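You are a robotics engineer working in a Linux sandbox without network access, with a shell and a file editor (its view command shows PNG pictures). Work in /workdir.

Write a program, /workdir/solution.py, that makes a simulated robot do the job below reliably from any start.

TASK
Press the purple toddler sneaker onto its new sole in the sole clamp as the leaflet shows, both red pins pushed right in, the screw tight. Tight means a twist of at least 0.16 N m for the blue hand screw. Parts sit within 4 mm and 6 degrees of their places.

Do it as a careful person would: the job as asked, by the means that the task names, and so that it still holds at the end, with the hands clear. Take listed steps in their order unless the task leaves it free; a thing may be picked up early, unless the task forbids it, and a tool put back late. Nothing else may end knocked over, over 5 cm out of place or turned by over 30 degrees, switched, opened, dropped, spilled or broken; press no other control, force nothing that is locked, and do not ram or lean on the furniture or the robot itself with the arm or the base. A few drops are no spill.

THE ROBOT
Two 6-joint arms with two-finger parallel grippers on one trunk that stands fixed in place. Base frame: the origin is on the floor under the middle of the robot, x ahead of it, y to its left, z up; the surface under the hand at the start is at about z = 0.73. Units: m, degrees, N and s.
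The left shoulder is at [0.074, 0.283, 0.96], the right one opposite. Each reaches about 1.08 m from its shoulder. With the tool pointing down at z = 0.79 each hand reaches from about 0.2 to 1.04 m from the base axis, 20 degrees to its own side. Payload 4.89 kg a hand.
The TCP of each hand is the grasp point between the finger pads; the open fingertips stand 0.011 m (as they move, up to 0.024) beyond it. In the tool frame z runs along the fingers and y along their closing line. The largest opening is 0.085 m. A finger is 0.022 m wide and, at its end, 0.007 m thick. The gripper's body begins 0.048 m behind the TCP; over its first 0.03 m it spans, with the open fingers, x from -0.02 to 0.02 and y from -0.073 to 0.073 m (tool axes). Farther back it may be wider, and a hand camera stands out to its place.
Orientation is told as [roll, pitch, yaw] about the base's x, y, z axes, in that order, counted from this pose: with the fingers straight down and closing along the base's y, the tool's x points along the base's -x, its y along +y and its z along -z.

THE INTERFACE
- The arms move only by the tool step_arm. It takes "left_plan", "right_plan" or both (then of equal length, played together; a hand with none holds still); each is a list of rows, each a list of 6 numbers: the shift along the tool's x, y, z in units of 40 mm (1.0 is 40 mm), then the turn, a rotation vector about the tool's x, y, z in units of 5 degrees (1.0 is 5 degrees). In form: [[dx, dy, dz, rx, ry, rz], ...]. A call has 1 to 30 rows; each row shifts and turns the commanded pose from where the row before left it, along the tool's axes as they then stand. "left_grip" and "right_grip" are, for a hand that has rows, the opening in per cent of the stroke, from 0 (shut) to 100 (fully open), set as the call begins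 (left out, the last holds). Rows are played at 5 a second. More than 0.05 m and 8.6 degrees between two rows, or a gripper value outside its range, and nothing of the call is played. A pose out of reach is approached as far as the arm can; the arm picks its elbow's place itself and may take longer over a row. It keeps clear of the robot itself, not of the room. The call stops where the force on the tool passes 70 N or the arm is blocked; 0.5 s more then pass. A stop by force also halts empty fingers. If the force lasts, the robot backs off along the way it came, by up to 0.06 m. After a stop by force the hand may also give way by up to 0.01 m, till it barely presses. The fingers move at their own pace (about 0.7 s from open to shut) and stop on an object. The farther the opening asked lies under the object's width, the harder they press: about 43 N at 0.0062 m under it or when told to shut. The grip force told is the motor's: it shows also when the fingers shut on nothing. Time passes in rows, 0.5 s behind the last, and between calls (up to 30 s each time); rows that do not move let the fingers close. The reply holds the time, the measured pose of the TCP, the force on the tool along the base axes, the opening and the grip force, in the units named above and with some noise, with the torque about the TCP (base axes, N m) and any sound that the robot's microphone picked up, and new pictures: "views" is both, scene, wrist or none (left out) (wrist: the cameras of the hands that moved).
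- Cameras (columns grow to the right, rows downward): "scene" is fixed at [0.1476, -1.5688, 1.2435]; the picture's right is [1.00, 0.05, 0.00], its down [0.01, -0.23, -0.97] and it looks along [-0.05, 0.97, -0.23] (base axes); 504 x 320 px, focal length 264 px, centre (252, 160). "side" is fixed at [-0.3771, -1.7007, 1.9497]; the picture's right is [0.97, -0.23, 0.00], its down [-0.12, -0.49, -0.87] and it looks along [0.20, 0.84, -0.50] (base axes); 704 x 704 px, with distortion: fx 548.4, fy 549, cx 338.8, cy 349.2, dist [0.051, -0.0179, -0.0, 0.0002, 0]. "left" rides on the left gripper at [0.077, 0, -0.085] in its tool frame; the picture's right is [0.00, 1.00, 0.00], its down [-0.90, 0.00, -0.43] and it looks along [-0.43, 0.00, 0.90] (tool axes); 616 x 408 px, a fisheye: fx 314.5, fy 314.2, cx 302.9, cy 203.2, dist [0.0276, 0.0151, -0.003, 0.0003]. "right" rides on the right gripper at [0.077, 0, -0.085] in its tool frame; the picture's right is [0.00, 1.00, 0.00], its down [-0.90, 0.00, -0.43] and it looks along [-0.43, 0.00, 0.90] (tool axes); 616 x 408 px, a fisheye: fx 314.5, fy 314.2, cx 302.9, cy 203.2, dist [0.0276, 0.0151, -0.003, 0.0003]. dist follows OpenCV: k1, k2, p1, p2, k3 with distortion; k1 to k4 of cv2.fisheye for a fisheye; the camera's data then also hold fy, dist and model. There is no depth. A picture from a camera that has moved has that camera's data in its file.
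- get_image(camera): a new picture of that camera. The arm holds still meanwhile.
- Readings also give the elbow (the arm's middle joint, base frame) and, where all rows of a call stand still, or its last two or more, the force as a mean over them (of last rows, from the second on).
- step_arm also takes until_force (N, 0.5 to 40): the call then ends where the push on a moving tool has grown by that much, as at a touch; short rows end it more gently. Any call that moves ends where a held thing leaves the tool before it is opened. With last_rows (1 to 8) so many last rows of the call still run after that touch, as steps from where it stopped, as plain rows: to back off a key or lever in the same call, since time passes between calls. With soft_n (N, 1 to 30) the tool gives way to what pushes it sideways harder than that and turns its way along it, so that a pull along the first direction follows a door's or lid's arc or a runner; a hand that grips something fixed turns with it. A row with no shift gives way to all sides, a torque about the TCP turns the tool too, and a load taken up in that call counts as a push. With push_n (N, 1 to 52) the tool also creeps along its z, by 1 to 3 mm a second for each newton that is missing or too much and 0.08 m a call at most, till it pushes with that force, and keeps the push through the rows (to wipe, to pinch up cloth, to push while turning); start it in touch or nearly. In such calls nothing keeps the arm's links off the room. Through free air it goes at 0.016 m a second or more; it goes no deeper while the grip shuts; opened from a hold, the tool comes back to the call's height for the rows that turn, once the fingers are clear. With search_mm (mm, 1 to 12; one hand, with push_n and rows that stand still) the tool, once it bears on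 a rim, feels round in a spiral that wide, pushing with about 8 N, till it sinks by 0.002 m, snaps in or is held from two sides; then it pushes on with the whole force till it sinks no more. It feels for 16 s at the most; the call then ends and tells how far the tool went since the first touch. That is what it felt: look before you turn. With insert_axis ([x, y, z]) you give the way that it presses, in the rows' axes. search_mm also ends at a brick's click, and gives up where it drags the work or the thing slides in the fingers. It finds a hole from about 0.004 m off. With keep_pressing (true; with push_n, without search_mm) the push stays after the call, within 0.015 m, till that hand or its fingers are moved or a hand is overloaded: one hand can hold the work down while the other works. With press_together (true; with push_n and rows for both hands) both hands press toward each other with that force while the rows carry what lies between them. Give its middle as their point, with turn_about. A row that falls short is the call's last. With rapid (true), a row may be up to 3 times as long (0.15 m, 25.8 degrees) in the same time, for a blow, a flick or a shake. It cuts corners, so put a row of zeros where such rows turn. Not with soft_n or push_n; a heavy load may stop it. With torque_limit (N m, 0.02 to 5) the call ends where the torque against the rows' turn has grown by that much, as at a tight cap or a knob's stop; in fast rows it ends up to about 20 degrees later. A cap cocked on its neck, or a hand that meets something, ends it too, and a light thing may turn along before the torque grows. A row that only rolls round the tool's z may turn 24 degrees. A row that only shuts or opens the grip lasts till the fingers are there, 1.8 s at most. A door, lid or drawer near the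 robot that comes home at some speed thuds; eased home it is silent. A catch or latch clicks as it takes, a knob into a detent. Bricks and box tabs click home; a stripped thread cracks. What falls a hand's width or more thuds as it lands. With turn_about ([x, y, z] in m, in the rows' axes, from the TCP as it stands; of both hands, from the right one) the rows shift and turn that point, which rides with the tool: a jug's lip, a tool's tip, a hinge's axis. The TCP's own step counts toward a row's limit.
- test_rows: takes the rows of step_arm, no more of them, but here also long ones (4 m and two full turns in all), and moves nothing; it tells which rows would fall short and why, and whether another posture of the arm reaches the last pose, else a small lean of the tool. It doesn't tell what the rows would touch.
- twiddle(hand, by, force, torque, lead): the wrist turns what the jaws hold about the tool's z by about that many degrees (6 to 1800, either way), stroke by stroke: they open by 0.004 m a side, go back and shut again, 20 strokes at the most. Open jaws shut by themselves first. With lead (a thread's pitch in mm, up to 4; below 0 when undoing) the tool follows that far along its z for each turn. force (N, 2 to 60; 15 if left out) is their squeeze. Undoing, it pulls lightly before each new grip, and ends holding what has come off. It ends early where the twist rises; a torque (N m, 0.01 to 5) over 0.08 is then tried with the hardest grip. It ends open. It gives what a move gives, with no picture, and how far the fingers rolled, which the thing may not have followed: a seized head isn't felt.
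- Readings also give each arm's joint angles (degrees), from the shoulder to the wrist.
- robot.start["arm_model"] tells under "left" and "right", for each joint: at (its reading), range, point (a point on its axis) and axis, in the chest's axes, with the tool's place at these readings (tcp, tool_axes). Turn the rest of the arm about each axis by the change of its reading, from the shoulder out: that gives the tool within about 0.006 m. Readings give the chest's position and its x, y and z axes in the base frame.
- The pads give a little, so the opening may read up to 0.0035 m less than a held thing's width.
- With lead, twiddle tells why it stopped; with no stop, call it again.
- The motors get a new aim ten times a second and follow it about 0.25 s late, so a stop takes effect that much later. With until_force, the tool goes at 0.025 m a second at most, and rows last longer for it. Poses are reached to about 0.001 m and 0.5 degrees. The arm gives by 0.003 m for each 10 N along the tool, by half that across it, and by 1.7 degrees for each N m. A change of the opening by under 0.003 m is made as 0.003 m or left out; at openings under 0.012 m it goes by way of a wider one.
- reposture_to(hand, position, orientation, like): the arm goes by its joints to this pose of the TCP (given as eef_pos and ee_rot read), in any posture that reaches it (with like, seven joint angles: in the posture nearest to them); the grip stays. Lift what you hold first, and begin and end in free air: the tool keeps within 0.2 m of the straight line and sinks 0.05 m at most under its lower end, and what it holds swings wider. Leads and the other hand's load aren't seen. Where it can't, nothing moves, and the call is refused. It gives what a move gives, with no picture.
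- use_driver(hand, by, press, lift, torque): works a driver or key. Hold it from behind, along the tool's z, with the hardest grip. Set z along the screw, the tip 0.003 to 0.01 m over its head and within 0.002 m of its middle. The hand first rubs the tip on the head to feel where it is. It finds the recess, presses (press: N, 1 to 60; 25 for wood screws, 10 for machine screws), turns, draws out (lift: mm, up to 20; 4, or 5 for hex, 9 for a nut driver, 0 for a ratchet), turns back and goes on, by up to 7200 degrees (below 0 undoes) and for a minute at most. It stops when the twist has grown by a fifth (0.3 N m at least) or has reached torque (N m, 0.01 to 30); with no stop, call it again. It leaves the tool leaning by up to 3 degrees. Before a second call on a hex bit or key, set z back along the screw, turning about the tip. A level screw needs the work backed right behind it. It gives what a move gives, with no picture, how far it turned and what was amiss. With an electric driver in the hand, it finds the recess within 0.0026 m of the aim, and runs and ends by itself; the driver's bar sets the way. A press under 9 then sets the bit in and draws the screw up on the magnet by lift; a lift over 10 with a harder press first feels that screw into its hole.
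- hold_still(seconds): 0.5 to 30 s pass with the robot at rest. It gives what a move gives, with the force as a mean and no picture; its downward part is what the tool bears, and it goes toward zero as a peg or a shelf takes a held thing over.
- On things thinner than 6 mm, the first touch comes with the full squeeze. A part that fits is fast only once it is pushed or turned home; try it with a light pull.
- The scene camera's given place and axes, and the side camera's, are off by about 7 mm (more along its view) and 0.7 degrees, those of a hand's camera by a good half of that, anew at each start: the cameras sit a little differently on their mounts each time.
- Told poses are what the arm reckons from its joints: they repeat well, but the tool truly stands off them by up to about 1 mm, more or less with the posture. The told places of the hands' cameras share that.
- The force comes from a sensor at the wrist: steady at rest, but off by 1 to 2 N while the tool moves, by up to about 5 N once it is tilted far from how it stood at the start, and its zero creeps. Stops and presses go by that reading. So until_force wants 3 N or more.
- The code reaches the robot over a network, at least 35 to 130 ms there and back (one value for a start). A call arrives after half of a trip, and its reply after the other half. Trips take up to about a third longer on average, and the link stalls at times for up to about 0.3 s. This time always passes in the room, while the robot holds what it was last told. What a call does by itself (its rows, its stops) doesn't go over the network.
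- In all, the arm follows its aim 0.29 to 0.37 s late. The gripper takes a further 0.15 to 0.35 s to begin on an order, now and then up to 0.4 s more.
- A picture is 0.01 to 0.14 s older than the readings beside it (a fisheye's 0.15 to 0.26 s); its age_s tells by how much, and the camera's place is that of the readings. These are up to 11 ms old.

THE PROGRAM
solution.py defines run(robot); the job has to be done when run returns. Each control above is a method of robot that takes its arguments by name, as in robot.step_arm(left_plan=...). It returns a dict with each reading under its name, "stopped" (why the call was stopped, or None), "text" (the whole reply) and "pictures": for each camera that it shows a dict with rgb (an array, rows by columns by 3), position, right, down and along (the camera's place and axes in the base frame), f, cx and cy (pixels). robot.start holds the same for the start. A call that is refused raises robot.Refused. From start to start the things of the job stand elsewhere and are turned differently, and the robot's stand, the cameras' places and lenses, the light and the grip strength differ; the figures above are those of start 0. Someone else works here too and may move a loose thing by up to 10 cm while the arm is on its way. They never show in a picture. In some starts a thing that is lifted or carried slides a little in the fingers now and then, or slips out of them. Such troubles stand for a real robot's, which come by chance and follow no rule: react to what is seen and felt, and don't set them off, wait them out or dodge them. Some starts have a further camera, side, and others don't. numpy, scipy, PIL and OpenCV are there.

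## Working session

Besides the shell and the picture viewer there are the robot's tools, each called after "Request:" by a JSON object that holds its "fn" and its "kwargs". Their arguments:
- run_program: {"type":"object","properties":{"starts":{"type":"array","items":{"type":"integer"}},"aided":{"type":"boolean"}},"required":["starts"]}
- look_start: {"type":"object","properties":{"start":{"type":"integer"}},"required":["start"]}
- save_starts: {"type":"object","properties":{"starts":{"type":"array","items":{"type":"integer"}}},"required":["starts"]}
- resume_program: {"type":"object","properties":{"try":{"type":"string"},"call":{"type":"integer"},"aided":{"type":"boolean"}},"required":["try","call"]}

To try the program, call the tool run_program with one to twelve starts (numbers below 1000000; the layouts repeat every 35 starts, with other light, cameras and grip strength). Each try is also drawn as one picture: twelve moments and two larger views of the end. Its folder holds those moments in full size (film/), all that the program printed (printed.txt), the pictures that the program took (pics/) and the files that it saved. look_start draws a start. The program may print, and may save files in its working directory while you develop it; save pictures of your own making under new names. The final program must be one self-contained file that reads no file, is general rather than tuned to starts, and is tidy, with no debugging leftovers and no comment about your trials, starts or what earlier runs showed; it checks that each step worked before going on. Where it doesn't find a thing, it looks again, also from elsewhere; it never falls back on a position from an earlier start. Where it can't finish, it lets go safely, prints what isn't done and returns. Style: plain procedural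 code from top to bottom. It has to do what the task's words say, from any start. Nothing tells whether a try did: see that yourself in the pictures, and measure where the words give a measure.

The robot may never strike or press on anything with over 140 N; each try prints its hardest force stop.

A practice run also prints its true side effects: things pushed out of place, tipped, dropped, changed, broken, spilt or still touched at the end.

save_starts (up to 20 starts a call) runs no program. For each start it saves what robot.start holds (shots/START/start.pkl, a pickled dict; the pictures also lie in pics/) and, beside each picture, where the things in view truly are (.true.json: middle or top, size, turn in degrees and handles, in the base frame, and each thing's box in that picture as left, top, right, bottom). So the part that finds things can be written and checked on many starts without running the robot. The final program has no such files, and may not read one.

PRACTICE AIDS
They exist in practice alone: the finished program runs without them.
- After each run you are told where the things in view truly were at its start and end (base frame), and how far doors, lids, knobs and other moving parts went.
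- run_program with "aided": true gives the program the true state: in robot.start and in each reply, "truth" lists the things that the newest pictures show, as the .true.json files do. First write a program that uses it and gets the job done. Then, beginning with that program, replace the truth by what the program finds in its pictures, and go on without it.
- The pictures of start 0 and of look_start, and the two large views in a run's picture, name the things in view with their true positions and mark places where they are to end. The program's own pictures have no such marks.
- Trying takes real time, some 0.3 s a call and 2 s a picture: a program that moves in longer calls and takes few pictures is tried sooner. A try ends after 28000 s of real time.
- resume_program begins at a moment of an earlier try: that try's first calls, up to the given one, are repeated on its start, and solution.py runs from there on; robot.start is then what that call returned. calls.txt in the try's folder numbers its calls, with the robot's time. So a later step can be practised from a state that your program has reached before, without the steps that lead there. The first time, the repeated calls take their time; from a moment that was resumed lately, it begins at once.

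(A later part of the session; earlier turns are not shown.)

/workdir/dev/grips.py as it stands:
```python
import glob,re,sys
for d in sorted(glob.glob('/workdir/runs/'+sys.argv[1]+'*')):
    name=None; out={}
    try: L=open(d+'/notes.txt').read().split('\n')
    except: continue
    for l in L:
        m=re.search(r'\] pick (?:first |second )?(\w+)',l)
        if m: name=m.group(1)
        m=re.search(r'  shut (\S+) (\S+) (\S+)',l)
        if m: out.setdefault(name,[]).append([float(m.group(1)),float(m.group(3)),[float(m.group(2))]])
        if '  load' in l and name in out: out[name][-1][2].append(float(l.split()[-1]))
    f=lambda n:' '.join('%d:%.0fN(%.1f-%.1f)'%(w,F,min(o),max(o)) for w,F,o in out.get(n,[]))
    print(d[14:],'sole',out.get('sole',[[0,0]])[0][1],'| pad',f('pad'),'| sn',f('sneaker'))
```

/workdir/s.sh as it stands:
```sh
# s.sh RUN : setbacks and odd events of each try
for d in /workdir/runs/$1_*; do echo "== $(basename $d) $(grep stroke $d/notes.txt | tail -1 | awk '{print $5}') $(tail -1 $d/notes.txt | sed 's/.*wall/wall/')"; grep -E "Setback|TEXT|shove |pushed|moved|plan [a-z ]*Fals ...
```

Request:
{"fn": "run_program", "kwargs": {"starts": [58,62,68,69,70,71,72,73,74,75,76,77]}}

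```text
start 58: the program ran to its end; ended at 1089 s after 369 calls; force stops 0; side effects: none; picture: runs/031_start58/film.png
truly, at the start (base frame, m): shaped foam pad middle [0.814, 0.344, 0.735], turned 9.0 degrees; small white sole middle [0.764, 0.17, 0.735], turned 6.0 degrees; purple toddler sneaker middle [0.869, -0.206, 0.758], turned -169.0 degrees; wooden pressing block middle [0.761, -0.328, 0.765], turned 170.0 degrees; cross beam middle [0.716, -0.046, 0.745], turned -91.0 degrees; red lock pin middle [0.66, -0.029, 0.739], turned 167.0 degrees; red lock pin middle [0.636, -0.357, 0.739], turned 121.0 degrees; blue hand screw middle [1.02, -0.369, 0.742], turned 68.0 degrees
truly, at the end (base frame, m): shaped foam pad middle [0.86, -0.02, 0.751], turned -91.0 degrees; small white sole middle [0.86, -0.019, 0.761], turned -90.0 degrees; purple toddler sneaker middle [0.862, -0.02, 0.794], turned -91.0 degrees; wooden pressing block middle [0.861, 0.021, 0.809], turned -89.0 degrees; cross beam middle [0.86, -0.019, 0.869], turned -90.0 degrees; red lock pin middle [0.855, 0.1, 0.865], turned -90.0 degrees; red lock pin middle [0.855, -0.139, 0.865], turned -90.0 degrees; blue hand screw middle [0.86, 0.022, 0.881], turned 34.0 degrees; small polishing brush middle [0.74, 0.465, 0.741], turned 0.0 degrees; blue kit box right front ear middle [0.702, 0.581, 0.731], turned to -0.0 degrees (shut 90.0, open 0.0); blue kit box inner wall middle [0.653, 0.7, 0.731], turned to 0.0 degrees (shut 90.0, open 0.0); blue kit box front wall middle [0.704, 0.7, 0.731], turned to -0.0 degrees (shut 90.0, open 0.0); blue kit box right side middle [0.793, 0.581, 0.731], turned to 0.0 degrees (shut 90.0, open 0.0)
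truly, parts that move: blue kit box right front ear turns from 90 (shut) to 0 (open) degrees: -0 at the start, -0 to -0 on the way, -0 at the end; blue kit box inner wall turns from 90 (shut) to 0 (open) degrees: 0 at the start, 0 to 0 on the way, 0 at the end; blue kit box wall top turns from 90 (shut) to 0 (open) degrees: -0 at the start, -0 to -0 on the way, -0 at the end; blue kit box front wall turns from 90 (shut) to 0 (open) degrees: -0 at the start, -0 to -0 on the way, -0 at the end; blue kit box right side turns from 90 (shut) to 0 (open) degrees: 0 at the start, 0 to 0 on the way, 0 at the end; blue kit box right back ear turns from 90 (shut) to 0 (open) degrees: 0 at the start, 0 to 0 on the way, 0 at the end; blue kit box right lid wing turns from 90 (shut) to 0 (open) degrees: 0 at the start, 0 to 0 on the way, 0 at the end; blue kit box back wall turns from 90 (shut) to 0 (open) degrees: -0 at the start, -0 to -0 on the way, -0 at the end
Done: the sneaker is pressed onto its sole, both pins are in and the screw is tight.

start 62: the program ran to its end; ended at 1020 s after 350 calls; force stops 0; side effects: none; picture: runs/031_start62/film.png
truly, at the start (base frame, m): shaped foam pad middle [0.791, 0.347, 0.735], turned -147.0 degrees; small white sole middle [0.867, 0.208, 0.735], turned -4.0 degrees; purple toddler sneaker middle [0.809, -0.233, 0.758], turned -7.0 degrees; wooden pressing block middle [0.945, -0.377, 0.765], turned -138.0 degrees; cross beam middle [0.665, -0.314, 0.745], turned -90.0 degrees; red lock pin middle [0.68, 0.201, 0.739], turned 138.0 degrees; red lock pin middle [0.722, 0.009, 0.739], turned 2.0 degrees; blue hand screw middle [0.972, -0.272, 0.742], turned -22.0 degrees
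truly, at the end (base frame, m): shaped foam pad middle [0.861, -0.019, 0.751], turned -89.0 degrees; small white sole middle [0.86, -0.02, 0.761], turned -90.0 degrees; purple toddler sneaker middle [0.861, -0.02, 0.794], turned -91.0 degrees; wooden pressing block middle [0.86, 0.021, 0.809], turned -90.0 degrees; cross beam middle [0.86, -0.02, 0.869], turned -90.0 degrees; red lock pin middle [0.855, 0.1, 0.865], turned -90.0 degrees; red lock pin middle [0.855, -0.14, 0.865], turned -90.0 degrees; blue hand screw middle [0.86, 0.021, 0.881], turned 98.0 degrees; small polishing brush middle [0.74, 0.465, 0.741], turned 0.0 degrees; blue kit box right front ear middle [0.702, 0.581, 0.731], turned to -0.0 degrees (shut 90.0, open 0.0); blue kit box inner wall middle [0.653, 0.7, 0.731], turned to 0.0 degrees (shut 90.0, open 0.0); blue kit box wall top middle [0.678, 0.7, 0.731], turned to -0.0 degrees (shut 90.0, open 0.0); blue kit box front wall middle [0.704, 0.7, 0.731], turned to -0.0 degrees (shut 90.0, open 0.0); blue kit box right side middle [0.793, 0.581, 0.731], turned to 0.0 degrees (shut 90.0, open 0.0)
truly, parts that move: blue kit box right front ear turns from 90 (shut) to 0 (open) degrees: -0 at the start, -0 to -0 on the way, -0 at the end; blue kit box inner wall turns from 90 (shut) to 0 (open) degrees: 0 at the start, 0 to 0 on the way, 0 at the end; blue kit box wall top turns from 90 (shut) to 0 (open) degrees: -0 at the start, -0 to -0 on the way, -0 at the end; blue kit box front wall turns from 90 (shut) to 0 (open) degrees: -0 at the start, -0 to -0 on the way, -0 at the end; blue kit box right side turns from 90 (shut) to 0 (open) degrees: 0 at the start, 0 to 0 on the way, 0 at the end; blue kit box right back ear turns from 90 (shut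) to 0 (open) degrees: 0 at the start, 0 to 0 on the way, 0 at the end; blue kit box right lid wing turns from 90 (shut) to 0 (open) degrees: 0 at the start, 0 to 0 on the way, 0 at the end; blue kit box back wall turns from 90 (shut) to 0 (open) degrees: -0 at the start, -0 to -0 on the way, -0 at the end
Done: the sneaker is pressed onto its sole, both pins are in and the screw is tight.

start 68: the program ran to its end; ended at 1196 s after 398 calls; force stops 0; side effects: none; picture: runs/031_start68/film.png
truly, at the start (base frame, m): shaped foam pad middle [0.945, 0.364, 0.735], turned -175.0 degrees; small white sole middle [0.863, 0.189, 0.735], turned -169.0 degrees; purple toddler sneaker middle [0.894, -0.21, 0.758], turned -14.0 degrees; wooden pressing block middle [0.779, -0.314, 0.765], turned 17.0 degrees; cross beam middle [0.693, -0.114, 0.745], turned -77.0 degrees; red lock pin middle [0.693, 0.083, 0.739], turned -32.0 degrees; red lock pin middle [0.791, -0.005, 0.739], turned -20.0 degrees; blue hand screw middle [0.979, -0.328, 0.742], turned -58.0 degrees
truly, at the end (base frame, m): shaped foam pad middle [0.86, -0.019, 0.751], turned -90.0 degrees; small white sole middle [0.861, -0.02, 0.761], turned -91.0 degrees; purple toddler sneaker middle [0.86, -0.02, 0.794], turned -92.0 degrees; wooden pressing block middle [0.86, 0.021, 0.809], turned -90.0 degrees; cross beam middle [0.86, -0.021, 0.869], turned -90.0 degrees; red lock pin middle [0.855, 0.099, 0.865], turned -90.0 degrees; red lock pin middle [0.855, -0.141, 0.865], turned -90.0 degrees; blue hand screw middle [0.86, 0.02, 0.881], turned 97.0 degrees; small polishing brush middle [0.74, 0.465, 0.741], turned 0.0 degrees; blue kit box inner wall middle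 [0.653, 0.7, 0.731], turned to 0.0 degrees (shut 90.0, open 0.0); blue kit box front wall middle [0.704, 0.7, 0.731], turned to -0.0 degrees (shut 90.0, open 0.0); blue kit box right side middle [0.793, 0.581, 0.731], turned to 0.0 degrees (shut 90.0, open 0.0)
truly, parts that move: blue kit box right front ear turns from 90 (shut) to 0 (open) degrees: -0 at the start, -0 to -0 on the way, -0 at the end; blue kit box inner wall turns from 90 (shut) to 0 (open) degrees: 0 at the start, 0 to 0 on the way, 0 at the end; blue kit box wall top turns from 90 (shut) to 0 (open) degrees: -0 at the start, -0 to -0 on the way, -0 at the end; blue kit box front wall turns from 90 (shut) to 0 (open) degrees: -0 at the start, -0 to -0 on the way, -0 at the end; blue kit box right side turns from 90 (shut) to 0 (open) degrees: 0 at the start, 0 to 0 on the way, 0 at the end; blue kit box right back ear turns from 90 (shut) to 0 (open) degrees: 0 at the start, 0 to 0 on the way, 0 at the end; blue kit box right lid wing turns from 90 (shut) to 0 (open) degrees: 0 at the start, 0 to 0 on the way, 0 at the end; blue kit box lid turns from 90 (shut) to 0 (open) degrees: -0 at the start, -0 to -0 on the way, -0 at the end
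Done: the sneaker is pressed onto its sole, both pins are in and the screw is tight.

start 69: the program ran to its end; ended at 1129 s after 367 calls; force stops 0; side effects: none; picture: runs/031_start69/film.png
truly, at the start (base frame, m): shaped foam pad middle [0.757, 0.318, 0.735], turned 28.0 degrees; small white sole middle [0.737, 0.179, 0.735], turned 2.0 degrees; purple toddler sneaker middle [0.8, -0.225, 0.758], turned 0.0 degrees; wooden pressing block middle [0.721, -0.362, 0.765], turned 162.0 degrees; cross beam middle [0.764, -0.027, 0.745], turned -93.0 degrees; red lock pin middle [0.655, -0.07, 0.739], turned -82.0 degrees; red lock pin middle [0.662, -0.207, 0.739], turned 125.0 degrees; blue hand screw middle [0.85, -0.309, 0.742], turned 176.0 degrees; small polishing brush middle [0.74, 0.465, 0.741], turned 0.0 degrees
truly, at the end (base frame, m): shaped foam pad middle [0.861, -0.02, 0.751], turned -91.0 degrees; small white sole middle [0.86, -0.021, 0.761], turned -91.0 degrees; purple toddler sneaker middle [0.86, -0.021, 0.794], turned -91.0 degrees; wooden pressing block middle [0.86, 0.02, 0.809], turned 90.0 degrees; cross beam middle [0.86, -0.02, 0.869], turned -90.0 degrees; red lock pin middle [0.856, 0.1, 0.865], turned -90.0 degrees; red lock pin middle [0.855, -0.14, 0.865], turned -90.0 degrees; blue hand screw middle [0.86, 0.021, 0.881], turned 96.0 degrees; small polishing brush middle [0.74, 0.465, 0.741], turned 0.0 degrees; blue kit box right front ear middle [0.702, 0.581, 0.731], turned to -0.0 degrees (shut 90.0, open 0.0); blue kit box inner wall middle [0.653, 0.7, 0.731], turned to 0.0 degrees (shut 90.0, open 0.0); blue kit box front wall middle [0.704, 0.7, 0.731], turned to -0.0 degrees (shut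 90.0, open 0.0); blue kit box right side middle [0.793, 0.581, 0.731], turned to 0.0 degrees (shut 90.0, open 0.0)
truly, parts that move: blue kit box right front ear turns from 90 (shut) to 0 (open) degrees: -0 at the start, -0 to -0 on the way, -0 at the end; blue kit box inner wall turns from 90 (shut) to 0 (open) degrees: 0 at the start, 0 to 0 on the way, 0 at the end; blue kit box wall top turns from 90 (shut) to 0 (open) degrees: -0 at the start, -0 to -0 on the way, -0 at the end; blue kit box front wall turns from 90 (shut) to 0 (open) degrees: -0 at the start, -0 to -0 on the way, -0 at the end; blue kit box right side turns from 90 (shut) to 0 (open) degrees: 0 at the start, 0 to 0 on the way, 0 at the end; blue kit box right back ear turns from 90 (shut) to 0 (open) degrees: 0 at the start, 0 to 0 on the way, 0 at the end; blue kit box right lid wing turns from 90 (shut) to 0 (open) degrees: 0 at the start, 0 to 0 on the way, 0 at the end
Done: the sneaker is pressed onto its sole, both pins are in and the screw is tight.

start 70: the program ran to its end; ended at 1136 s after 379 calls; force stops 0; side effects: none; picture: runs/031_start70/film.png
truly, at the start (base frame, m): shaped foam pad middle [0.736, 0.336, 0.735], turned -34.0 degrees; small white sole middle [0.852, 0.179, 0.735], turned -10.0 degrees; purple toddler sneaker middle [0.768, -0.228, 0.758], turned 8.0 degrees; wooden pressing block middle [0.718, -0.328, 0.765], turned -111.0 degrees; cross beam middle [0.729, -0.028, 0.745], turned -89.0 degrees; red lock pin middle [0.782, 0.077, 0.739], turned 10.0 degrees; red lock pin middle [0.651, -0.078, 0.739], turned 152.0 degrees; blue hand screw middle [0.797, -0.335, 0.742], turned 92.0 degrees; small polishing brush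 middle [0.74, 0.465, 0.741], turned 0.0 degrees
truly, at the end (base frame, m): shaped foam pad middle [0.86, -0.019, 0.751], turned -91.0 degrees; small white sole middle [0.861, -0.021, 0.761], turned -90.0 degrees; purple toddler sneaker middle [0.86, -0.021, 0.794], turned -91.0 degrees; wooden pressing block middle [0.86, 0.022, 0.809], turned -89.0 degrees; cross beam middle [0.86, -0.021, 0.869], turned -90.0 degrees; red lock pin middle [0.856, 0.099, 0.865], turned -90.0 degrees; red lock pin middle [0.855, -0.141, 0.865], turned -90.0 degrees; blue hand screw middle [0.86, 0.02, 0.881], turned 99.0 degrees; small polishing brush middle [0.74, 0.465, 0.741], turned 0.0 degrees; blue kit box right front ear middle [0.702, 0.581, 0.731], turned to -0.0 degrees (shut 90.0, open 0.0); blue kit box inner wall middle [0.653, 0.7, 0.731], turned to 0.0 degrees (shut 90.0, open 0.0); blue kit box wall top middle [0.678, 0.7, 0.731], turned to -0.0 degrees (shut 90.0, open 0.0); blue kit box front wall middle [0.704, 0.7, 0.731], turned to -0.0 degrees (shut 90.0, open 0.0); blue kit box right side middle [0.793, 0.581, 0.731], turned to 0.0 degrees (shut 90.0, open 0.0)
truly, parts that move: blue kit box right front ear turns from 90 (shut) to 0 (open) degrees: -0 at the start, -0 to -0 on the way, -0 at the end; blue kit box inner wall turns from 90 (shut) to 0 (open) degrees: 0 at the start, 0 to 0 on the way, 0 at the end; blue kit box wall top turns from 90 (shut) to 0 (open) degrees: -0 at the start, -0 to -0 on the way, -0 at the end; blue kit box front wall turns from 90 (shut) to 0 (open) degrees: -0 at the start, -0 to -0 on the way, -0 at the end; blue kit box right side turns from 90 (shut) to 0 (open) degrees: 0 at the start, 0 to 0 on the way, 0 at the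 end; blue kit box right back ear turns from 90 (shut) to 0 (open) degrees: 0 at the start, 0 to 0 on the way, 0 at the end; blue kit box right lid wing turns from 90 (shut) to 0 (open) degrees: 0 at the start, 0 to 0 on the way, 0 at the end
Done: the sneaker is pressed onto its sole, both pins are in and the screw is tight.

start 71: the program ran to its end; ended at 977 s after 347 calls; force stops 0; side effects: none; picture: runs/031_start71/film.png
truly, at the start (base frame, m): shaped foam pad middle [0.834, 0.317, 0.735], turned 0.0 degrees; small white sole middle [0.829, 0.231, 0.735], turned 2.0 degrees; purple toddler sneaker middle [0.8, -0.175, 0.758], turned 0.0 degrees; wooden pressing block middle [0.698, -0.276, 0.765], turned -17.0 degrees; cross beam middle [0.706, 0.043, 0.745], turned -109.0 degrees; red lock pin middle [0.665, 0.279, 0.739], turned -27.0 degrees; red lock pin middle [0.65, -0.189, 0.739], turned -99.0 degrees; blue hand screw middle [0.96, -0.268, 0.742], turned -49.0 degrees
truly, at the end (base frame, m): shaped foam pad middle [0.86, 0.03, 0.751], turned -91.0 degrees; small white sole middle [0.86, 0.03, 0.761], turned -90.0 degrees; purple toddler sneaker middle [0.86, 0.03, 0.794], turned -91.0 degrees; wooden pressing block middle [0.86, 0.071, 0.809], turned -89.0 degrees; cross beam middle [0.86, 0.029, 0.869], turned -90.0 degrees; red lock pin middle [0.855, 0.149, 0.865], turned -90.0 degrees; red lock pin middle [0.855, -0.091, 0.865], turned -90.0 degrees; blue hand screw middle [0.86, 0.07, 0.881], turned 95.0 degrees; small polishing brush middle [0.74, 0.515, 0.741], turned 0.0 degrees; blue kit box right front ear middle [0.702, 0.631, 0.731], turned to -0.0 degrees (shut 90.0, open 0.0); blue kit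 box inner wall middle [0.653, 0.75, 0.731], turned to 0.0 degrees (shut 90.0, open 0.0); blue kit box right side middle [0.793, 0.631, 0.731], turned to 0.0 degrees (shut 90.0, open 0.0); blue kit box wall top middle [0.678, 0.75, 0.731], turned to -0.0 degrees (shut 90.0, open 0.0); blue kit box front wall middle [0.704, 0.75, 0.731], turned to -0.0 degrees (shut 90.0, open 0.0)
truly, parts that move: blue kit box right front ear turns from 90 (shut) to 0 (open) degrees: -0 at the start, -0 to -0 on the way, -0 at the end; blue kit box inner wall turns from 90 (shut) to 0 (open) degrees: 0 at the start, 0 to 0 on the way, 0 at the end; blue kit box right side turns from 90 (shut) to 0 (open) degrees: 0 at the start, 0 to 0 on the way, 0 at the end; blue kit box wall top turns from 90 (shut) to 0 (open) degrees: -0 at the start, -0 to -0 on the way, -0 at the end; blue kit box front wall turns from 90 (shut) to 0 (open) degrees: -0 at the start, -0 to -0 on the way, -0 at the end; blue kit box right back ear turns from 90 (shut) to 0 (open) degrees: 0 at the start, 0 to 0 on the way, 0 at the end; blue kit box right lid wing turns from 90 (shut) to 0 (open) degrees: 0 at the start, 0 to 0 on the way, 0 at the end; blue kit box back wall turns from 90 (shut) to 0 (open) degrees: -0 at the start, -0 to -0 on the way, -0 at the end
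Done: the sneaker is pressed onto its sole, both pins are in and the screw is tight.

start 72: the program ran to its end; ended at 1133 s after 386 calls; force stops 0; side effects: none; picture: runs/031_start72/film.png
truly, at the start (base frame, m): shaped foam pad middle [0.654, 0.272, 0.735], turned -88.0 degrees; small white sole middle [0.796, 0.223, 0.735], turned 3.0 degrees; purple toddler sneaker middle [0.764, -0.235, 0.758], turned 11.0 degrees; wooden pressing block middle [0.94, -0.138, 0.765], turned -61.0 degrees; cross beam middle [0.742, -0.037, 0.745], turned -83.0 degrees; red lock pin middle [0.647, 0.099, 0.739], turned -140.0 degrees; red lock pin middle [0.654, -0.098, 0.739], turned -145.0 degrees; blue hand screw middle [0.932, -0.312, 0.742], turned 178.0 degrees; small polishing brush middle [0.74, 0.465, 0.741], turned 0.0 degrees
truly, at the end (base frame, m): shaped foam pad middle [0.861, -0.02, 0.751], turned -91.0 degrees; small white sole middle [0.861, -0.02, 0.761], turned -90.0 degrees; purple toddler sneaker middle [0.86, -0.02, 0.794], turned -92.0 degrees; wooden pressing block middle [0.861, 0.02, 0.809], turned -89.0 degrees; cross beam middle [0.86, -0.02, 0.869], turned -90.0 degrees; red lock pin middle [0.856, 0.101, 0.865], turned -90.0 degrees; red lock pin middle [0.855, -0.14, 0.865], turned -90.0 degrees; blue hand screw middle [0.86, 0.021, 0.881], turned 97.0 degrees; small polishing brush middle [0.74, 0.465, 0.741], turned 0.0 degrees; blue kit box right front ear middle [0.702, 0.581, 0.731], turned to -0.0 degrees (shut 90.0, open 0.0); blue kit box inner wall middle [0.653, 0.7, 0.731], turned to 0.0 degrees (shut 90.0, open 0.0); blue kit box wall top middle [0.678, 0.7, 0.731], turned to -0.0 degrees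 (shut 90.0, open 0.0); blue kit box front wall middle [0.704, 0.7, 0.731], turned to -0.0 degrees (shut 90.0, open 0.0); blue kit box right side middle [0.793, 0.581, 0.731], turned to 0.0 degrees (shut 90.0, open 0.0)
truly, parts that move: blue kit box right front ear turns from 90 (shut) to 0 (open) degrees: -0 at the start, -0 to -0 on the way, -0 at the end; blue kit box inner wall turns from 90 (shut) to 0 (open) degrees: 0 at the start, 0 to 0 on the way, 0 at the end; blue kit box wall top turns from 90 (shut) to 0 (open) degrees: -0 at the start, -0 to -0 on the way, -0 at the end; blue kit box front wall turns from 90 (shut) to 0 (open) degrees: -0 at the start, -0 to -0 on the way, -0 at the end; blue kit box right side turns from 90 (shut) to 0 (open) degrees: 0 at the start, 0 to 0 on the way, 0 at the end; blue kit box right back ear turns from 90 (shut) to 0 (open) degrees: 0 at the start, 0 to 0 on the way, 0 at the end; blue kit box right lid wing turns from 90 (shut) to 0 (open) degrees: 0 at the start, 0 to 0 on the way, 0 at the end
Done: the sneaker is pressed onto its sole, both pins are in and the screw is tight.

start 73: the program ran to its end; ended at 1028 s after 368 calls; force stops 0; side effects: none; picture: runs/031_start73/film.png
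truly, at the start (base frame, m): shaped foam pad middle [0.744, 0.345, 0.735], turned -176.0 degrees; small white sole middle [0.885, 0.213, 0.735], turned 170.0 degrees; purple toddler sneaker middle [0.767, -0.262, 0.758], turned 86.0 degrees; wooden pressing block middle [0.656, -0.277, 0.765], turned -164.0 degrees; cross beam middle [0.701, -0.034, 0.745], turned -137.0 degrees; red lock pin middle [0.662, 0.188, 0.739], turned -140.0 degrees; red lock pin middle [0.662, -0.205, 0.739], turned 45.0 degrees; blue hand screw middle [0.854, -0.412, 0.742], turned -169.0 degrees
truly, at the end (base frame, m): shaped foam pad middle [0.86, -0.02, 0.751], turned -91.0 degrees; small white sole middle [0.861, -0.019, 0.761], turned -90.0 degrees; purple toddler sneaker middle [0.86, -0.02, 0.794], turned -91.0 degrees; wooden pressing block middle [0.861, 0.022, 0.809], turned 90.0 degrees; cross beam middle [0.86, -0.02, 0.869], turned -90.0 degrees; red lock pin middle [0.855, 0.1, 0.865], turned -90.0 degrees; red lock pin middle [0.855, -0.14, 0.865], turned -90.0 degrees; blue hand screw middle [0.86, 0.021, 0.881], turned 98.0 degrees; small polishing brush middle [0.74, 0.465, 0.741], turned 0.0 degrees; blue kit box inner wall middle [0.653, 0.7, 0.731], turned to 0.0 degrees (shut 90.0, open 0.0); blue kit box front wall middle [0.704, 0.7, 0.731], turned to -0.0 degrees (shut 90.0, open 0.0); blue kit box right side middle [0.793, 0.581, 0.731], turned to 0.0 degrees (shut 90.0, open 0.0)
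truly, parts that move: blue kit box right front ear turns from 90 (shut) to 0 (open) degrees: -0 at the start, -0 to -0 on the way, -0 at the end; blue kit box inner wall turns from 90 (shut) to 0 (open) degrees: 0 at the start, 0 to 0 on the way, 0 at the end; blue kit box wall top turns from 90 (shut) to 0 (open) degrees: -0 at the start, -0 to -0 on the way, -0 at the end; blue kit box front wall turns from 90 (shut) to 0 (open) degrees: -0 at the start, -0 to -0 on the way, -0 at the end; blue kit box right side turns from 90 (shut) to 0 (open) degrees: 0 at the start, 0 to 0 on the way, 0 at the end; blue kit box right back ear turns from 90 (shut) to 0 (open) degrees: 0 at the start, 0 to 0 on the way, 0 at the end; blue kit box right lid wing turns from 90 (shut) to 0 (open) degrees: 0 at the start, 0 to 0 on the way, 0 at the end
Done: the sneaker is pressed onto its sole, both pins are in and the screw is tight.

start 74: the program ran to its end; ended at 1076 s after 361 calls; force stops 0; side effects: none; picture: runs/031_start74/film.png
truly, at the start (base frame, m): shaped foam pad middle [0.86, 0.323, 0.735], turned 27.0 degrees; small white sole middle [0.838, 0.182, 0.735], turned 13.0 degrees; purple toddler sneaker middle [0.826, -0.303, 0.758], turned -85.0 degrees; wooden pressing block middle [0.767, -0.147, 0.765], turned 128.0 degrees; cross beam middle [0.682, -0.021, 0.745], turned 78.0 degrees; red lock pin middle [0.669, 0.186, 0.739], turned -53.0 degrees; red lock pin middle [0.702, -0.274, 0.739], turned -78.0 degrees; blue hand screw middle [0.956, -0.336, 0.742], turned 116.0 degrees
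truly, at the end (base frame, m): shaped foam pad middle [0.861, -0.021, 0.751], turned -90.0 degrees; small white sole middle [0.86, -0.019, 0.761], turned -90.0 degrees; purple toddler sneaker middle [0.861, -0.02, 0.794], turned -91.0 degrees; wooden pressing block middle [0.861, 0.021, 0.809], turned -90.0 degrees; cross beam middle [0.86, -0.019, 0.869], turned -90.0 degrees; red lock pin middle [0.856, 0.1, 0.865], turned -90.0 degrees; red lock pin middle [0.855, -0.14, 0.865], turned -90.0 degrees; blue hand screw middle [0.86, 0.022, 0.881], turned 94.0 degrees; small polishing brush middle [0.74, 0.465, 0.741], turned 0.0 degrees; blue kit box right front ear middle [0.702, 0.581, 0.731], turned to -0.0 degrees (shut 90.0, open 0.0); blue kit box inner wall middle [0.653, 0.7, 0.731], turned to 0.0 degrees (shut 90.0, open 0.0); blue kit box wall top middle [0.678, 0.7, 0.731], turned to -0.0 degrees (shut 90.0, open 0.0); blue kit box front wall middle [0.704, 0.7, 0.731], turned to -0.0 degrees (shut 90.0, open 0.0); blue kit box right side middle [0.793, 0.581, 0.731], turned to 0.0 degrees (shut 90.0, open 0.0)
truly, parts that move: blue kit box right front ear turns from 90 (shut) to 0 (open) degrees: -0 at the start, -0 to -0 on the way, -0 at the end; blue kit box inner wall turns from 90 (shut) to 0 (open) degrees: 0 at the start, 0 to 0 on the way, 0 at the end; blue kit box wall top turns from 90 (shut) to 0 (open) degrees: -0 at the start, -0 to -0 on the way, -0 at the end; blue kit box front wall turns from 90 (shut) to 0 (open) degrees: -0 at the start, -0 to -0 on the way, -0 at the end; blue kit box right side turns from 90 (shut) to 0 (open) degrees: 0 at the start, 0 to 0 on the way, 0 at the end; blue kit box right back ear turns from 90 (shut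) to 0 (open) degrees: 0 at the start, 0 to 0 on the way, 0 at the end; blue kit box right lid wing turns from 90 (shut) to 0 (open) degrees: 0 at the start, 0 to 0 on the way, 0 at the end; blue kit box back wall turns from 90 (shut) to 0 (open) degrees: -0 at the start, -0 to -0 on the way, -0 at the end
Done: the sneaker is pressed onto its sole, both pins are in and the screw is tight.

start 75: the program ran to its end; ended at 1077 s after 395 calls; force stops 0; side effects: none; picture: runs/031_start75/film.png
truly, at the start (base frame, m): shaped foam pad middle [0.768, 0.379, 0.735], turned -47.0 degrees; small white sole middle [0.812, 0.233, 0.735], turned 4.0 degrees; purple toddler sneaker middle [0.806, -0.167, 0.758], turned -4.0 degrees; wooden pressing block middle [0.966, -0.28, 0.765], turned 20.0 degrees; cross beam middle [0.703, 0.042, 0.745], turned -90.0 degrees; red lock pin middle [0.755, 0.096, 0.739], turned -166.0 degrees; red lock pin middle [0.637, -0.013, 0.739], turned 116.0 degrees; blue hand screw middle [0.83, -0.299, 0.742], turned 161.0 degrees; small polishing brush middle [0.74, 0.515, 0.741], turned 0.0 degrees
truly, at the end (base frame, m): shaped foam pad middle [0.861, 0.03, 0.751], turned -90.0 degrees; small white sole middle [0.861, 0.031, 0.761], turned -90.0 degrees; purple toddler sneaker middle [0.86, 0.029, 0.794], turned -91.0 degrees; wooden pressing block middle [0.86, 0.073, 0.809], turned 91.0 degrees; cross beam middle [0.86, 0.029, 0.869], turned -90.0 degrees; red lock pin middle [0.855, 0.149, 0.865], turned -90.0 degrees; red lock pin middle [0.855, -0.091, 0.864], turned -90.0 degrees; blue hand screw middle [0.86, 0.07, 0.881], turned 104.0 degrees; small polishing brush middle [0.74, 0.515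, 0.741], turned 0.0 degrees; blue kit box right front ear middle [0.702, 0.631, 0.731], turned to -0.0 degrees (shut 90.0, open 0.0); blue kit box inner wall middle [0.653, 0.75, 0.731], turned to 0.0 degrees (shut 90.0, open 0.0); blue kit box right side middle [0.793, 0.631, 0.731], turned to 0.0 degrees (shut 90.0, open 0.0); blue kit box front wall middle [0.704, 0.75, 0.731], turned to -0.0 degrees (shut 90.0, open 0.0)
truly, parts that move: blue kit box right front ear turns from 90 (shut) to 0 (open) degrees: -0 at the start, -0 to -0 on the way, -0 at the end; blue kit box inner wall turns from 90 (shut) to 0 (open) degrees: 0 at the start, 0 to 0 on the way, 0 at the end; blue kit box right side turns from 90 (shut) to 0 (open) degrees: 0 at the start, 0 to 0 on the way, 0 at the end; blue kit box wall top turns from 90 (shut) to 0 (open) degrees: -0 at the start, -0 to -0 on the way, -0 at the end; blue kit box front wall turns from 90 (shut) to 0 (open) degrees: -0 at the start, -0 to -0 on the way, -0 at the end; blue kit box right back ear turns from 90 (shut) to 0 (open) degrees: 0 at the start, 0 to 0 on the way, 0 at the end; blue kit box right lid wing turns from 90 (shut) to 0 (open) degrees: 0 at the start, 0 to 0 on the way, 0 at the end
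Done: the sneaker is pressed onto its sole, both pins are in and the screw is tight.

start 76: the program ran to its end; ended at 1192 s after 387 calls; force stops 0; side effects: none; picture: runs/031_start76/film.png
truly, at the start (base frame, m): shaped foam pad middle [0.879, 0.351, 0.735], turned -164.0 degrees; small white sole middle [0.787, 0.197, 0.735], turned -2.0 degrees; purple toddler sneaker middle [0.921, -0.223, 0.758], turned 21.0 degrees; wooden pressing block middle [0.804, -0.361, 0.765], turned -59.0 degrees; cross beam middle [0.698, 0.003, 0.745], turned -85.0 degrees; red lock pin middle [0.782, 0.104, 0.739], turned -42.0 degrees; red lock pin middle [0.762, -0.188, 0.739], turned 147.0 degrees; blue hand screw middle [1.07, -0.241, 0.742], turned 159.0 degrees
truly, at the end (base frame, m): shaped foam pad middle [0.86, -0.02, 0.751], turned -91.0 degrees; small white sole middle [0.86, -0.02, 0.761], turned -90.0 degrees; purple toddler sneaker middle [0.859, -0.019, 0.794], turned -92.0 degrees; wooden pressing block middle [0.858, 0.023, 0.809], turned 90.0 degrees; cross beam middle [0.86, -0.021, 0.869], turned -90.0 degrees; red lock pin middle [0.855, 0.1, 0.865], turned -90.0 degrees; red lock pin middle [0.855, -0.14, 0.865], turned -90.0 degrees; blue hand screw middle [0.86, 0.02, 0.881], turned -170.0 degrees; small polishing brush middle [0.74, 0.465, 0.741], turned 0.0 degrees; blue kit box right front ear middle [0.702, 0.581, 0.731], turned to -0.0 degrees (shut 90.0, open 0.0); blue kit box inner wall middle [0.653, 0.7, 0.731], turned to 0.0 degrees (shut 90.0, open 0.0); blue kit box wall top middle [0.678, 0.7, 0.731], turned to -0.0 degrees (shut 90.0, open 0.0); blue kit box front wall middle [0.704, 0.7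, 0.731], turned to -0.0 degrees (shut 90.0, open 0.0); blue kit box right side middle [0.793, 0.581, 0.731], turned to 0.0 degrees (shut 90.0, open 0.0)
truly, parts that move: blue kit box right front ear turns from 90 (shut) to 0 (open) degrees: -0 at the start, -0 to -0 on the way, -0 at the end; blue kit box inner wall turns from 90 (shut) to 0 (open) degrees: 0 at the start, 0 to 0 on the way, 0 at the end; blue kit box wall top turns from 90 (shut) to 0 (open) degrees: -0 at the start, -0 to -0 on the way, -0 at the end; blue kit box front wall turns from 90 (shut) to 0 (open) degrees: -0 at the start, -0 to -0 on the way, -0 at the end; blue kit box right side turns from 90 (shut) to 0 (open) degrees: 0 at the start, 0 to 0 on the way, 0 at the end; blue kit box right back ear turns from 90 (shut) to 0 (open) degrees: 0 at the start, 0 to 0 on the way, 0 at the end; blue kit box right lid wing turns from 90 (shut) to 0 (open) degrees: 0 at the start, 0 to 0 on the way, 0 at the end; blue kit box back wall turns from 90 (shut) to 0 (open) degrees: -0 at the start, -0 to -0 on the way, -0 at the end
Done: the sneaker is pressed onto its sole, both pins are in and the screw is tight.

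start 77: the program ran to its end; ended at 1128 s after 374 calls; force stops 0; side effects: none; picture: runs/031_start77/film.png
truly, at the start (base frame, m): shaped foam pad middle [0.848, 0.365, 0.735], turned 17.0 degrees; small white sole middle [0.783, 0.191, 0.735], turned 8.0 degrees; purple toddler sneaker middle [0.722, -0.163, 0.758], turned 85.0 degrees; wooden pressing block middle [0.716, -0.299, 0.765], turned 14.0 degrees; cross beam middle [0.96, 0.12, 0.745], turned -99.0 degrees; red lock pin middle [0.736, 0.007, 0.739], turned -113.0 degrees; red lock pin middle [0.632, -0.196, 0.739], turned -151.0 degrees; blue hand screw middle [0.979, -0.31, 0.742], turned -109.0 degrees
truly, at the end (base frame, m): shaped foam pad middle [0.861, -0.019, 0.751], turned -91.0 degrees; small white sole middle [0.861, -0.019, 0.761], turned -90.0 degrees; purple toddler sneaker middle [0.86, -0.02, 0.794], turned -91.0 degrees; wooden pressing block middle [0.859, 0.021, 0.809], turned 90.0 degrees; cross beam middle [0.86, -0.019, 0.869], turned -90.0 degrees; red lock pin middle [0.855, 0.1, 0.865], turned -90.0 degrees; red lock pin middle [0.855, -0.139, 0.865], turned -90.0 degrees; blue hand screw middle [0.86, 0.022, 0.881], turned 98.0 degrees; small polishing brush middle [0.74, 0.465, 0.741], turned 0.0 degrees; blue kit box right front ear middle [0.702, 0.581, 0.731], turned to -0.0 degrees (shut 90.0, open 0.0); blue kit box inner wall middle [0.653, 0.7, 0.731], turned to 0.0 degrees (shut 90.0, open 0.0); blue kit box front wall middle [0.704, 0.7, 0.731], turned to -0.0 degrees (shut 90.0, open 0.0); blue kit box right side middle [0.793, 0.581, 0.731], turned to 0.0 degrees (shut 90.0, open 0.0)
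truly, parts that move: blue kit box right front ear turns from 90 (shut) to 0 (open) degrees: -0 at the start, -0 to -0 on the way, -0 at the end; blue kit box inner wall turns from 90 (shut) to 0 (open) degrees: 0 at the start, 0 to 0 on the way, 0 at the end; blue kit box wall top turns from 90 (shut) to 0 (open) degrees: -0 at the start, -0 to -0 on the way, -0 at the end; blue kit box front wall turns from 90 (shut) to 0 (open) degrees: -0 at the start, -0 to -0 on the way, -0 at the end; blue kit box right side turns from 90 (shut) to 0 (open) degrees: 0 at the start, 0 to 0 on the way, 0 at the end; blue kit box right back ear turns from 90 (shut) to 0 (open) degrees: 0 at the start, 0 to 0 on the way, 0 at the end; blue kit box right lid wing turns from 90 (shut) to 0 (open) degrees: 0 at the start, 0 to 0 on the way, 0 at the end; blue kit box back wall turns from 90 (shut) to 0 (open) degrees: -0 at the start, -0 to -0 on the way, -0 at the end
Done: the sneaker is pressed onto its sole, both pins are in and the screw is tight.
```

```bash
cd /workdir; sh s.sh 031 | grep -v 'TEXT STOP.*left the tool'; python dev/grips.py 031; python dev/finds.py 028 | wc -l
```

```text
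== 031_start58 0.28 wall 1332 cpu 155
[c103 v38] !: there is no free way for the right hand 
== 031_start62 0.27 wall 1239 cpu 136
[c63 v25] !: the sole is no longer where it was 
== 031_start68 0.28 wall 1423 cpu 184
[c41 v16] !: stopped in row 5 (left hand): the held thing left the tool
[c208 v75] !: the first pin is no longer where it was 
[c245 v89] plan second pin False False 4.63 12.00 [ 0. -0. -1.] [ 0. 0. -1.]
== 031_start69 0.31 wall 1378 cpu 164
[c105 v38] !: stopped in row 8 (right hand): the held thing left the tool
== 031_start70 0.26 wall 1391 cpu 168
[c187 v70] !: the fingers did not get round the first pin 
[c230 v88] plan second pin False False 4.63 12.00 [ 0. 0. -1.] [ 0. 0. -1.]
== 031_start71 0.29 wall 1223 cpu 127
== 031_start72 0.28 wall 1383 cpu 164
[c38 v15] !: the fingers did not get round the pad 
[c93 v36] !: the sole has shifted too far in the fingers 
== 031_start73 0.26 wall 1277 cpu 136
[c223 v82] !: stopped in row 4 (left hand): the held thing left the tool
== 031_start74 0.28 wall 1304 cpu 139
[c130 v49] !: stopped in row 6 (right hand): the held thing left the tool
== 031_start75 0.27 wall 1344 cpu 135
== 031_start76 0.26 wall 1452 cpu 208
[c242 v90] plan screw False False 14.22 12.00 [ 0.47 0.5 -0.73] [ 0.26 0.64 -0.73]
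[c255 v93] !: the screw is not in the fingers 
[c266 v96] plan screw False False 13.11 12.00 [ 0.62 0.29 -0.73] [ 0. 0.68 -0.73]
== 031_start77 0.26 wall 1379 cpu 164
[c157 v58] !: the beam is no longer where it was 
[c266 v97] !: stopped in row 3 (right hand): the held thing left the tool
031_start58 sole 40.2 | pad 52:14N(38.0-38.4) | sn 52:17N(44.1-44.1) 56:18N(48.5-48.5)
031_start62 sole 40.6 | pad 52:17N(38.4-38.8) | sn 56:25N(50.0-50.4)
031_start68 sole 18.5 | pad 52:13N(39.6-39.6) 52:14N(39.1-39.6) | sn 54:19N(43.7-45.5)
031_start69 sole 27.8 | pad 52:12N(39.5-40.0) | sn 56:18N(52.0-52.0) 56:18N(50.8-50.8)
031_start70 sole 22.7 | pad 52:16N(40.0-40.0) | sn 56:17N(50.8-51.3)
031_start71 sole 22.3 | pad 52:12N(38.5-38.7) | sn 56:23N(50.5-50.5)
031_start72 sole 25.6 | pad 52:14N(40.5-40.5) | sn 56:14N(46.1-46.3)
031_start73 sole 32.7 | pad 52:16N(38.4-38.8) | sn 56:25N(50.4-50.4)
031_start74 sole 29.5 | pad 52:17N(38.4-38.7) | sn 56:19N(48.4-48.7)
031_start75 sole 32.3 | pad 52:12N(39.3-39.6) | sn 56:18N(50.8-50.8)
031_start76 sole 33.4 | pad 52:15N(40.5-40.5) | sn 56:20N(50.7-51.1)
031_start77 sole 23.2 | pad 52:14N(39.6-40.0) | sn 56:15N(50.8-51.2)
0
```

View /workdir/runs/031_start76/film.png

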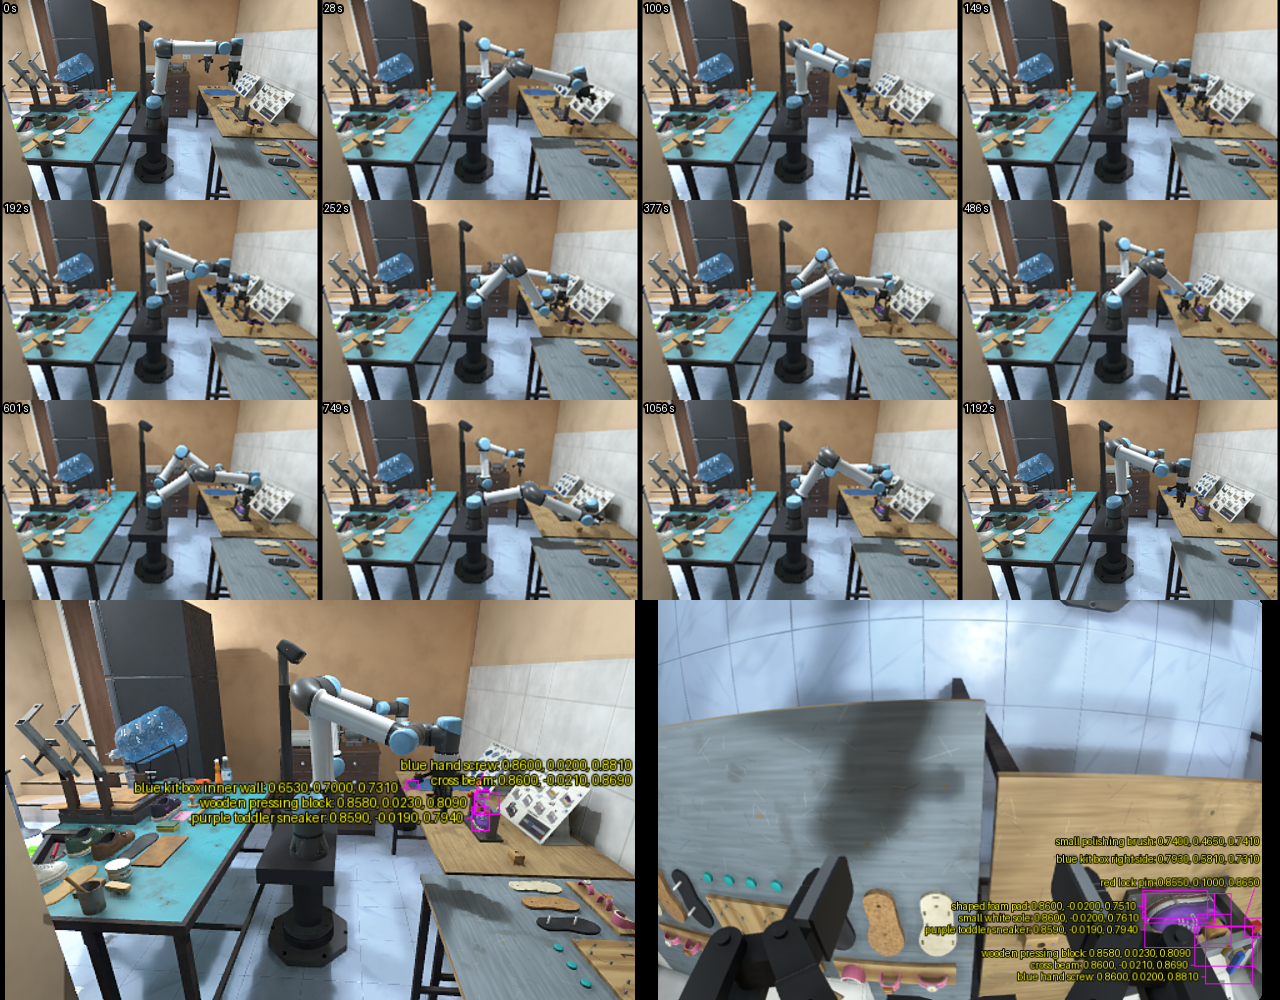

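```bash
cd /workdir && for d in runs/031_* runs/028_start{57,60,66,67}; do echo -n "${d:5} "; sed -n '/SNAP block/,/SNAP beam/p' $d/notes.txt | grep -E 'shut|down|seated|after' | tail -4 | sed 's/^[^]]*\]//; s/  */ /g' | awk '/shut/{printf "w%s ",$2} /down/{sub(/\] \[.*/,""); printf "%s ",$0} /seated|after/{printf "%s ",$0}'; echo; done | cut -c1-200; n(){ sed 's/array//g; s/; the commanded.*//' runs/$1/notes.txt | grep -B$3 -A$4 "$2" | cut -c1-130; }; n 031_start76 'not in the fingers' 6 6; n 031_start72 'get round' 3 1;  n 031_start70 'get round' 3 1
```

```text
031_start58 w27  down True [ 0.7 -0.85 0.91  seated [-2.15 -1.09 1.41 -0.31 0.53 0.17]  after 0.43 [ 0.06 -0.83 -0.01 -0.2 -0.33 0.1 ] [] 
031_start62 w27  down True [ 0.51 1.35 -0.26  seated [ 0.01 0.58 -0.11 0.24 -0.93 -0.01]  after 0.45 [ 0.15 0.18 0.04 -0.01 -0.59 -0.2 ] [] 
031_start68 w27  down True [ 0.14 0.34 -0.54  seated [ 0.1 -0.05 -0.33 -0.1 0.52 0.65]  after 0.45 [-1. 0.2 -0.08 -0.26 0.7 -0.41] [] 
031_start69 w27  down True [ 0.5 -0.63 -0.32  seated [-1.56 -0.13 -0.03 0.08 1.12 0.16]  after 0.46 [-2.41 0.01 0.43 0.39 1.64 -0.13] [] 
031_start70 w27  down True [-0.08 0.99 0.59  seated [ 0.42 0.77 0.83 0.3 0.71 -0.08]  after 0.44 [ 0.3 0.16 0.52 -0.19 0.4 0.22] [] 
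031_start71 w27  down True [ 0.1 -0.73 -0.14  seated [ 1.31 0.67 0.64 0.54 -0.77 -0.32]  after 0.50 [ 1.71 0.58 0.46 0.69 -1.08 -0.06] [] 
031_start72 w27  down True [ 0.7 -0.03 -0.1   seated [ 0.44 1.36 -0.1 0.76 -0.59 0.57]  after 0.50 [ 1.7 1.16 0.34 0.62 -1.03 0.21] [] 
031_start73 w27  down True [0.77 1.6 0.1   seated [ 0.32 -0.72 0.18 -0.53 0.9 0.3 ]  after 0.52 [-0.38 -0.82 0.39 -0.29 1.34 -0.34] [] 
031_start74 w27  down True [ 0.61 0.39 -0.11  seated [-0.11 -1.47 0.03 -0.6 0.78 0.38]  after 0.38 [-0.6 -0.68 0.38 0.05 0.79 -0.56] [] 
031_start75 w27  down True [-0.53 1.39 0.55  seated [ 3.24 0.46 1.03 -0.34 -0.68 0.51]  after 0.39 [ 2.87 -0.25 0.06 -0.75 -0.58 0.8 ] [] 
031_start76 w27  down True [-0.99 0.88 0.81  seated [ 1.31 1.9 1.05 0.53 -0.34 0.32]  after 0.41 [ 1.89 1.53 0.18 -0.37 -0.34 -0.25] [] 
031_start77 w27  down True [-0.64 -0.42 0.78  seated [ 0.19 1.28 1.21 0.34 0.07 -0.01]  after 0.39 [ 0.18 0.85 0.1 -0.64 -0.24 -0.26] [] 
028_start57 w27  down True [ 0.46 1.39 -0.1   seated [-0.67 -0.91 1.31 -0.58 1.72 0.62]  after 0.42 [ 2.3 0.14 0.19 0.03 -0.76 1.01] [] 
028_start60 w27  down True [-0.24 -1.1 -0.03  seated [-1.77 0.66 0.57 0.19 0.68 -0.1 ]  after 0.43 [-0.62 0.51 -0.32 -0.3 -0.8 0.39] [] 
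028_start66 w27  down True [-1.42 -1.22 1.18  seated [ 0.01 1.88 0.96 0.43 -0.58 0.05]  after 0.41 [ 0.39 0.98 -0.02 -1.09 -0.71 -0.03] [] 
028_start67 w27  down True [-0.42 -0.81 -0.62  seated [-1.79 -0.29 0.65 -0.59 1.15 0.9 ]  after 0.41 [-2.21 0.06 0.48 -0.44 1.26 0.96] [] 
[c242 v90] plan screw False False 14.22 12.00 [ 0.47  0.5  -0.73] [ 0.26  0.64 -0.73]
[c248 v91] pick screw right 0.39 [-0.07  1.02 -0.58 -0.09 -0.    0.01] 0.39 []
[c251 v92]   between 0.37 None [-1.18 -1.07 -1.28]
[c252 v92] TEXT STOP stopped in row 5 (right hand): the held thing left the tool
[c254 v92] TEXT STOP stopped in row 6 (right hand): the held thing left the tool
[c254 v92]   shut 56 28.90 0.20 [-1.21 -0.79 -0.23]
[c255 v93] PRINT Setback: the screw is not in the fingers wall 1064 cpu 142
[c266 v96] find screw 0.32 [1097.37 -205.11  740.12 -120.99  -26.49 -107.04] []
[c266 v96] plan screw False False 13.11 12.00 [ 0.62  0.29 -0.73] [ 0.    0.68 -0.73]
[c270 v97] pick screw right 0.34 [-0.13  0.06 -1.04  0.52  0.   -0.06] 0.34 []
[c273 v98]   between 0.22 None [-0.68 -0.22 -1.04]
[c274 v98]   shut 11 11.60 34.90 [-0.81 -0.08 -1.04]
[c275 v99]   load 0.19 1.00 [-0.98 -0.1  -0.62 -0.5  -0.3   0.32] 11.60
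[c30 v13] plan pad True False 1.53 12.00 [ 0.   -0.17 -0.98] [-0.01 -0.17 -0.98]
[c34 v14] pick pad left 0.35 [-0.99 -0.83  0.    0.    0.   -0.18] 0.34 []
[c37 v15]   between 0.04 stopped in row 14 (left hand): the force on the tool changed by as much as was asked
[c38 v15] PRINT Setback: the fingers did not get round the pad wall 390 cpu 59
[c46 v18] find pad 0.44 [643.43 343.32 731.05   0.     0.   -89.22] []
[c178 v68] plan first pin True False 0.63 12.00 [-0. -0. -1.] [ 0.  0. -1.]
[c183 v69] pick first pin right 0.52 [0.48 0.45 0.   0.   0.   0.29] 0.52 []
[c186 v70]   between 0.01 None [ 0.23 -0.91  0.46]
[c187 v70] PRINT Setback: the fingers did not get round the first pin wall 838 cpu 105
[c195 v73] find first pin 0.46 [ 699.88   -5.26  737.95   -0.     -0.   -117.53] []
```

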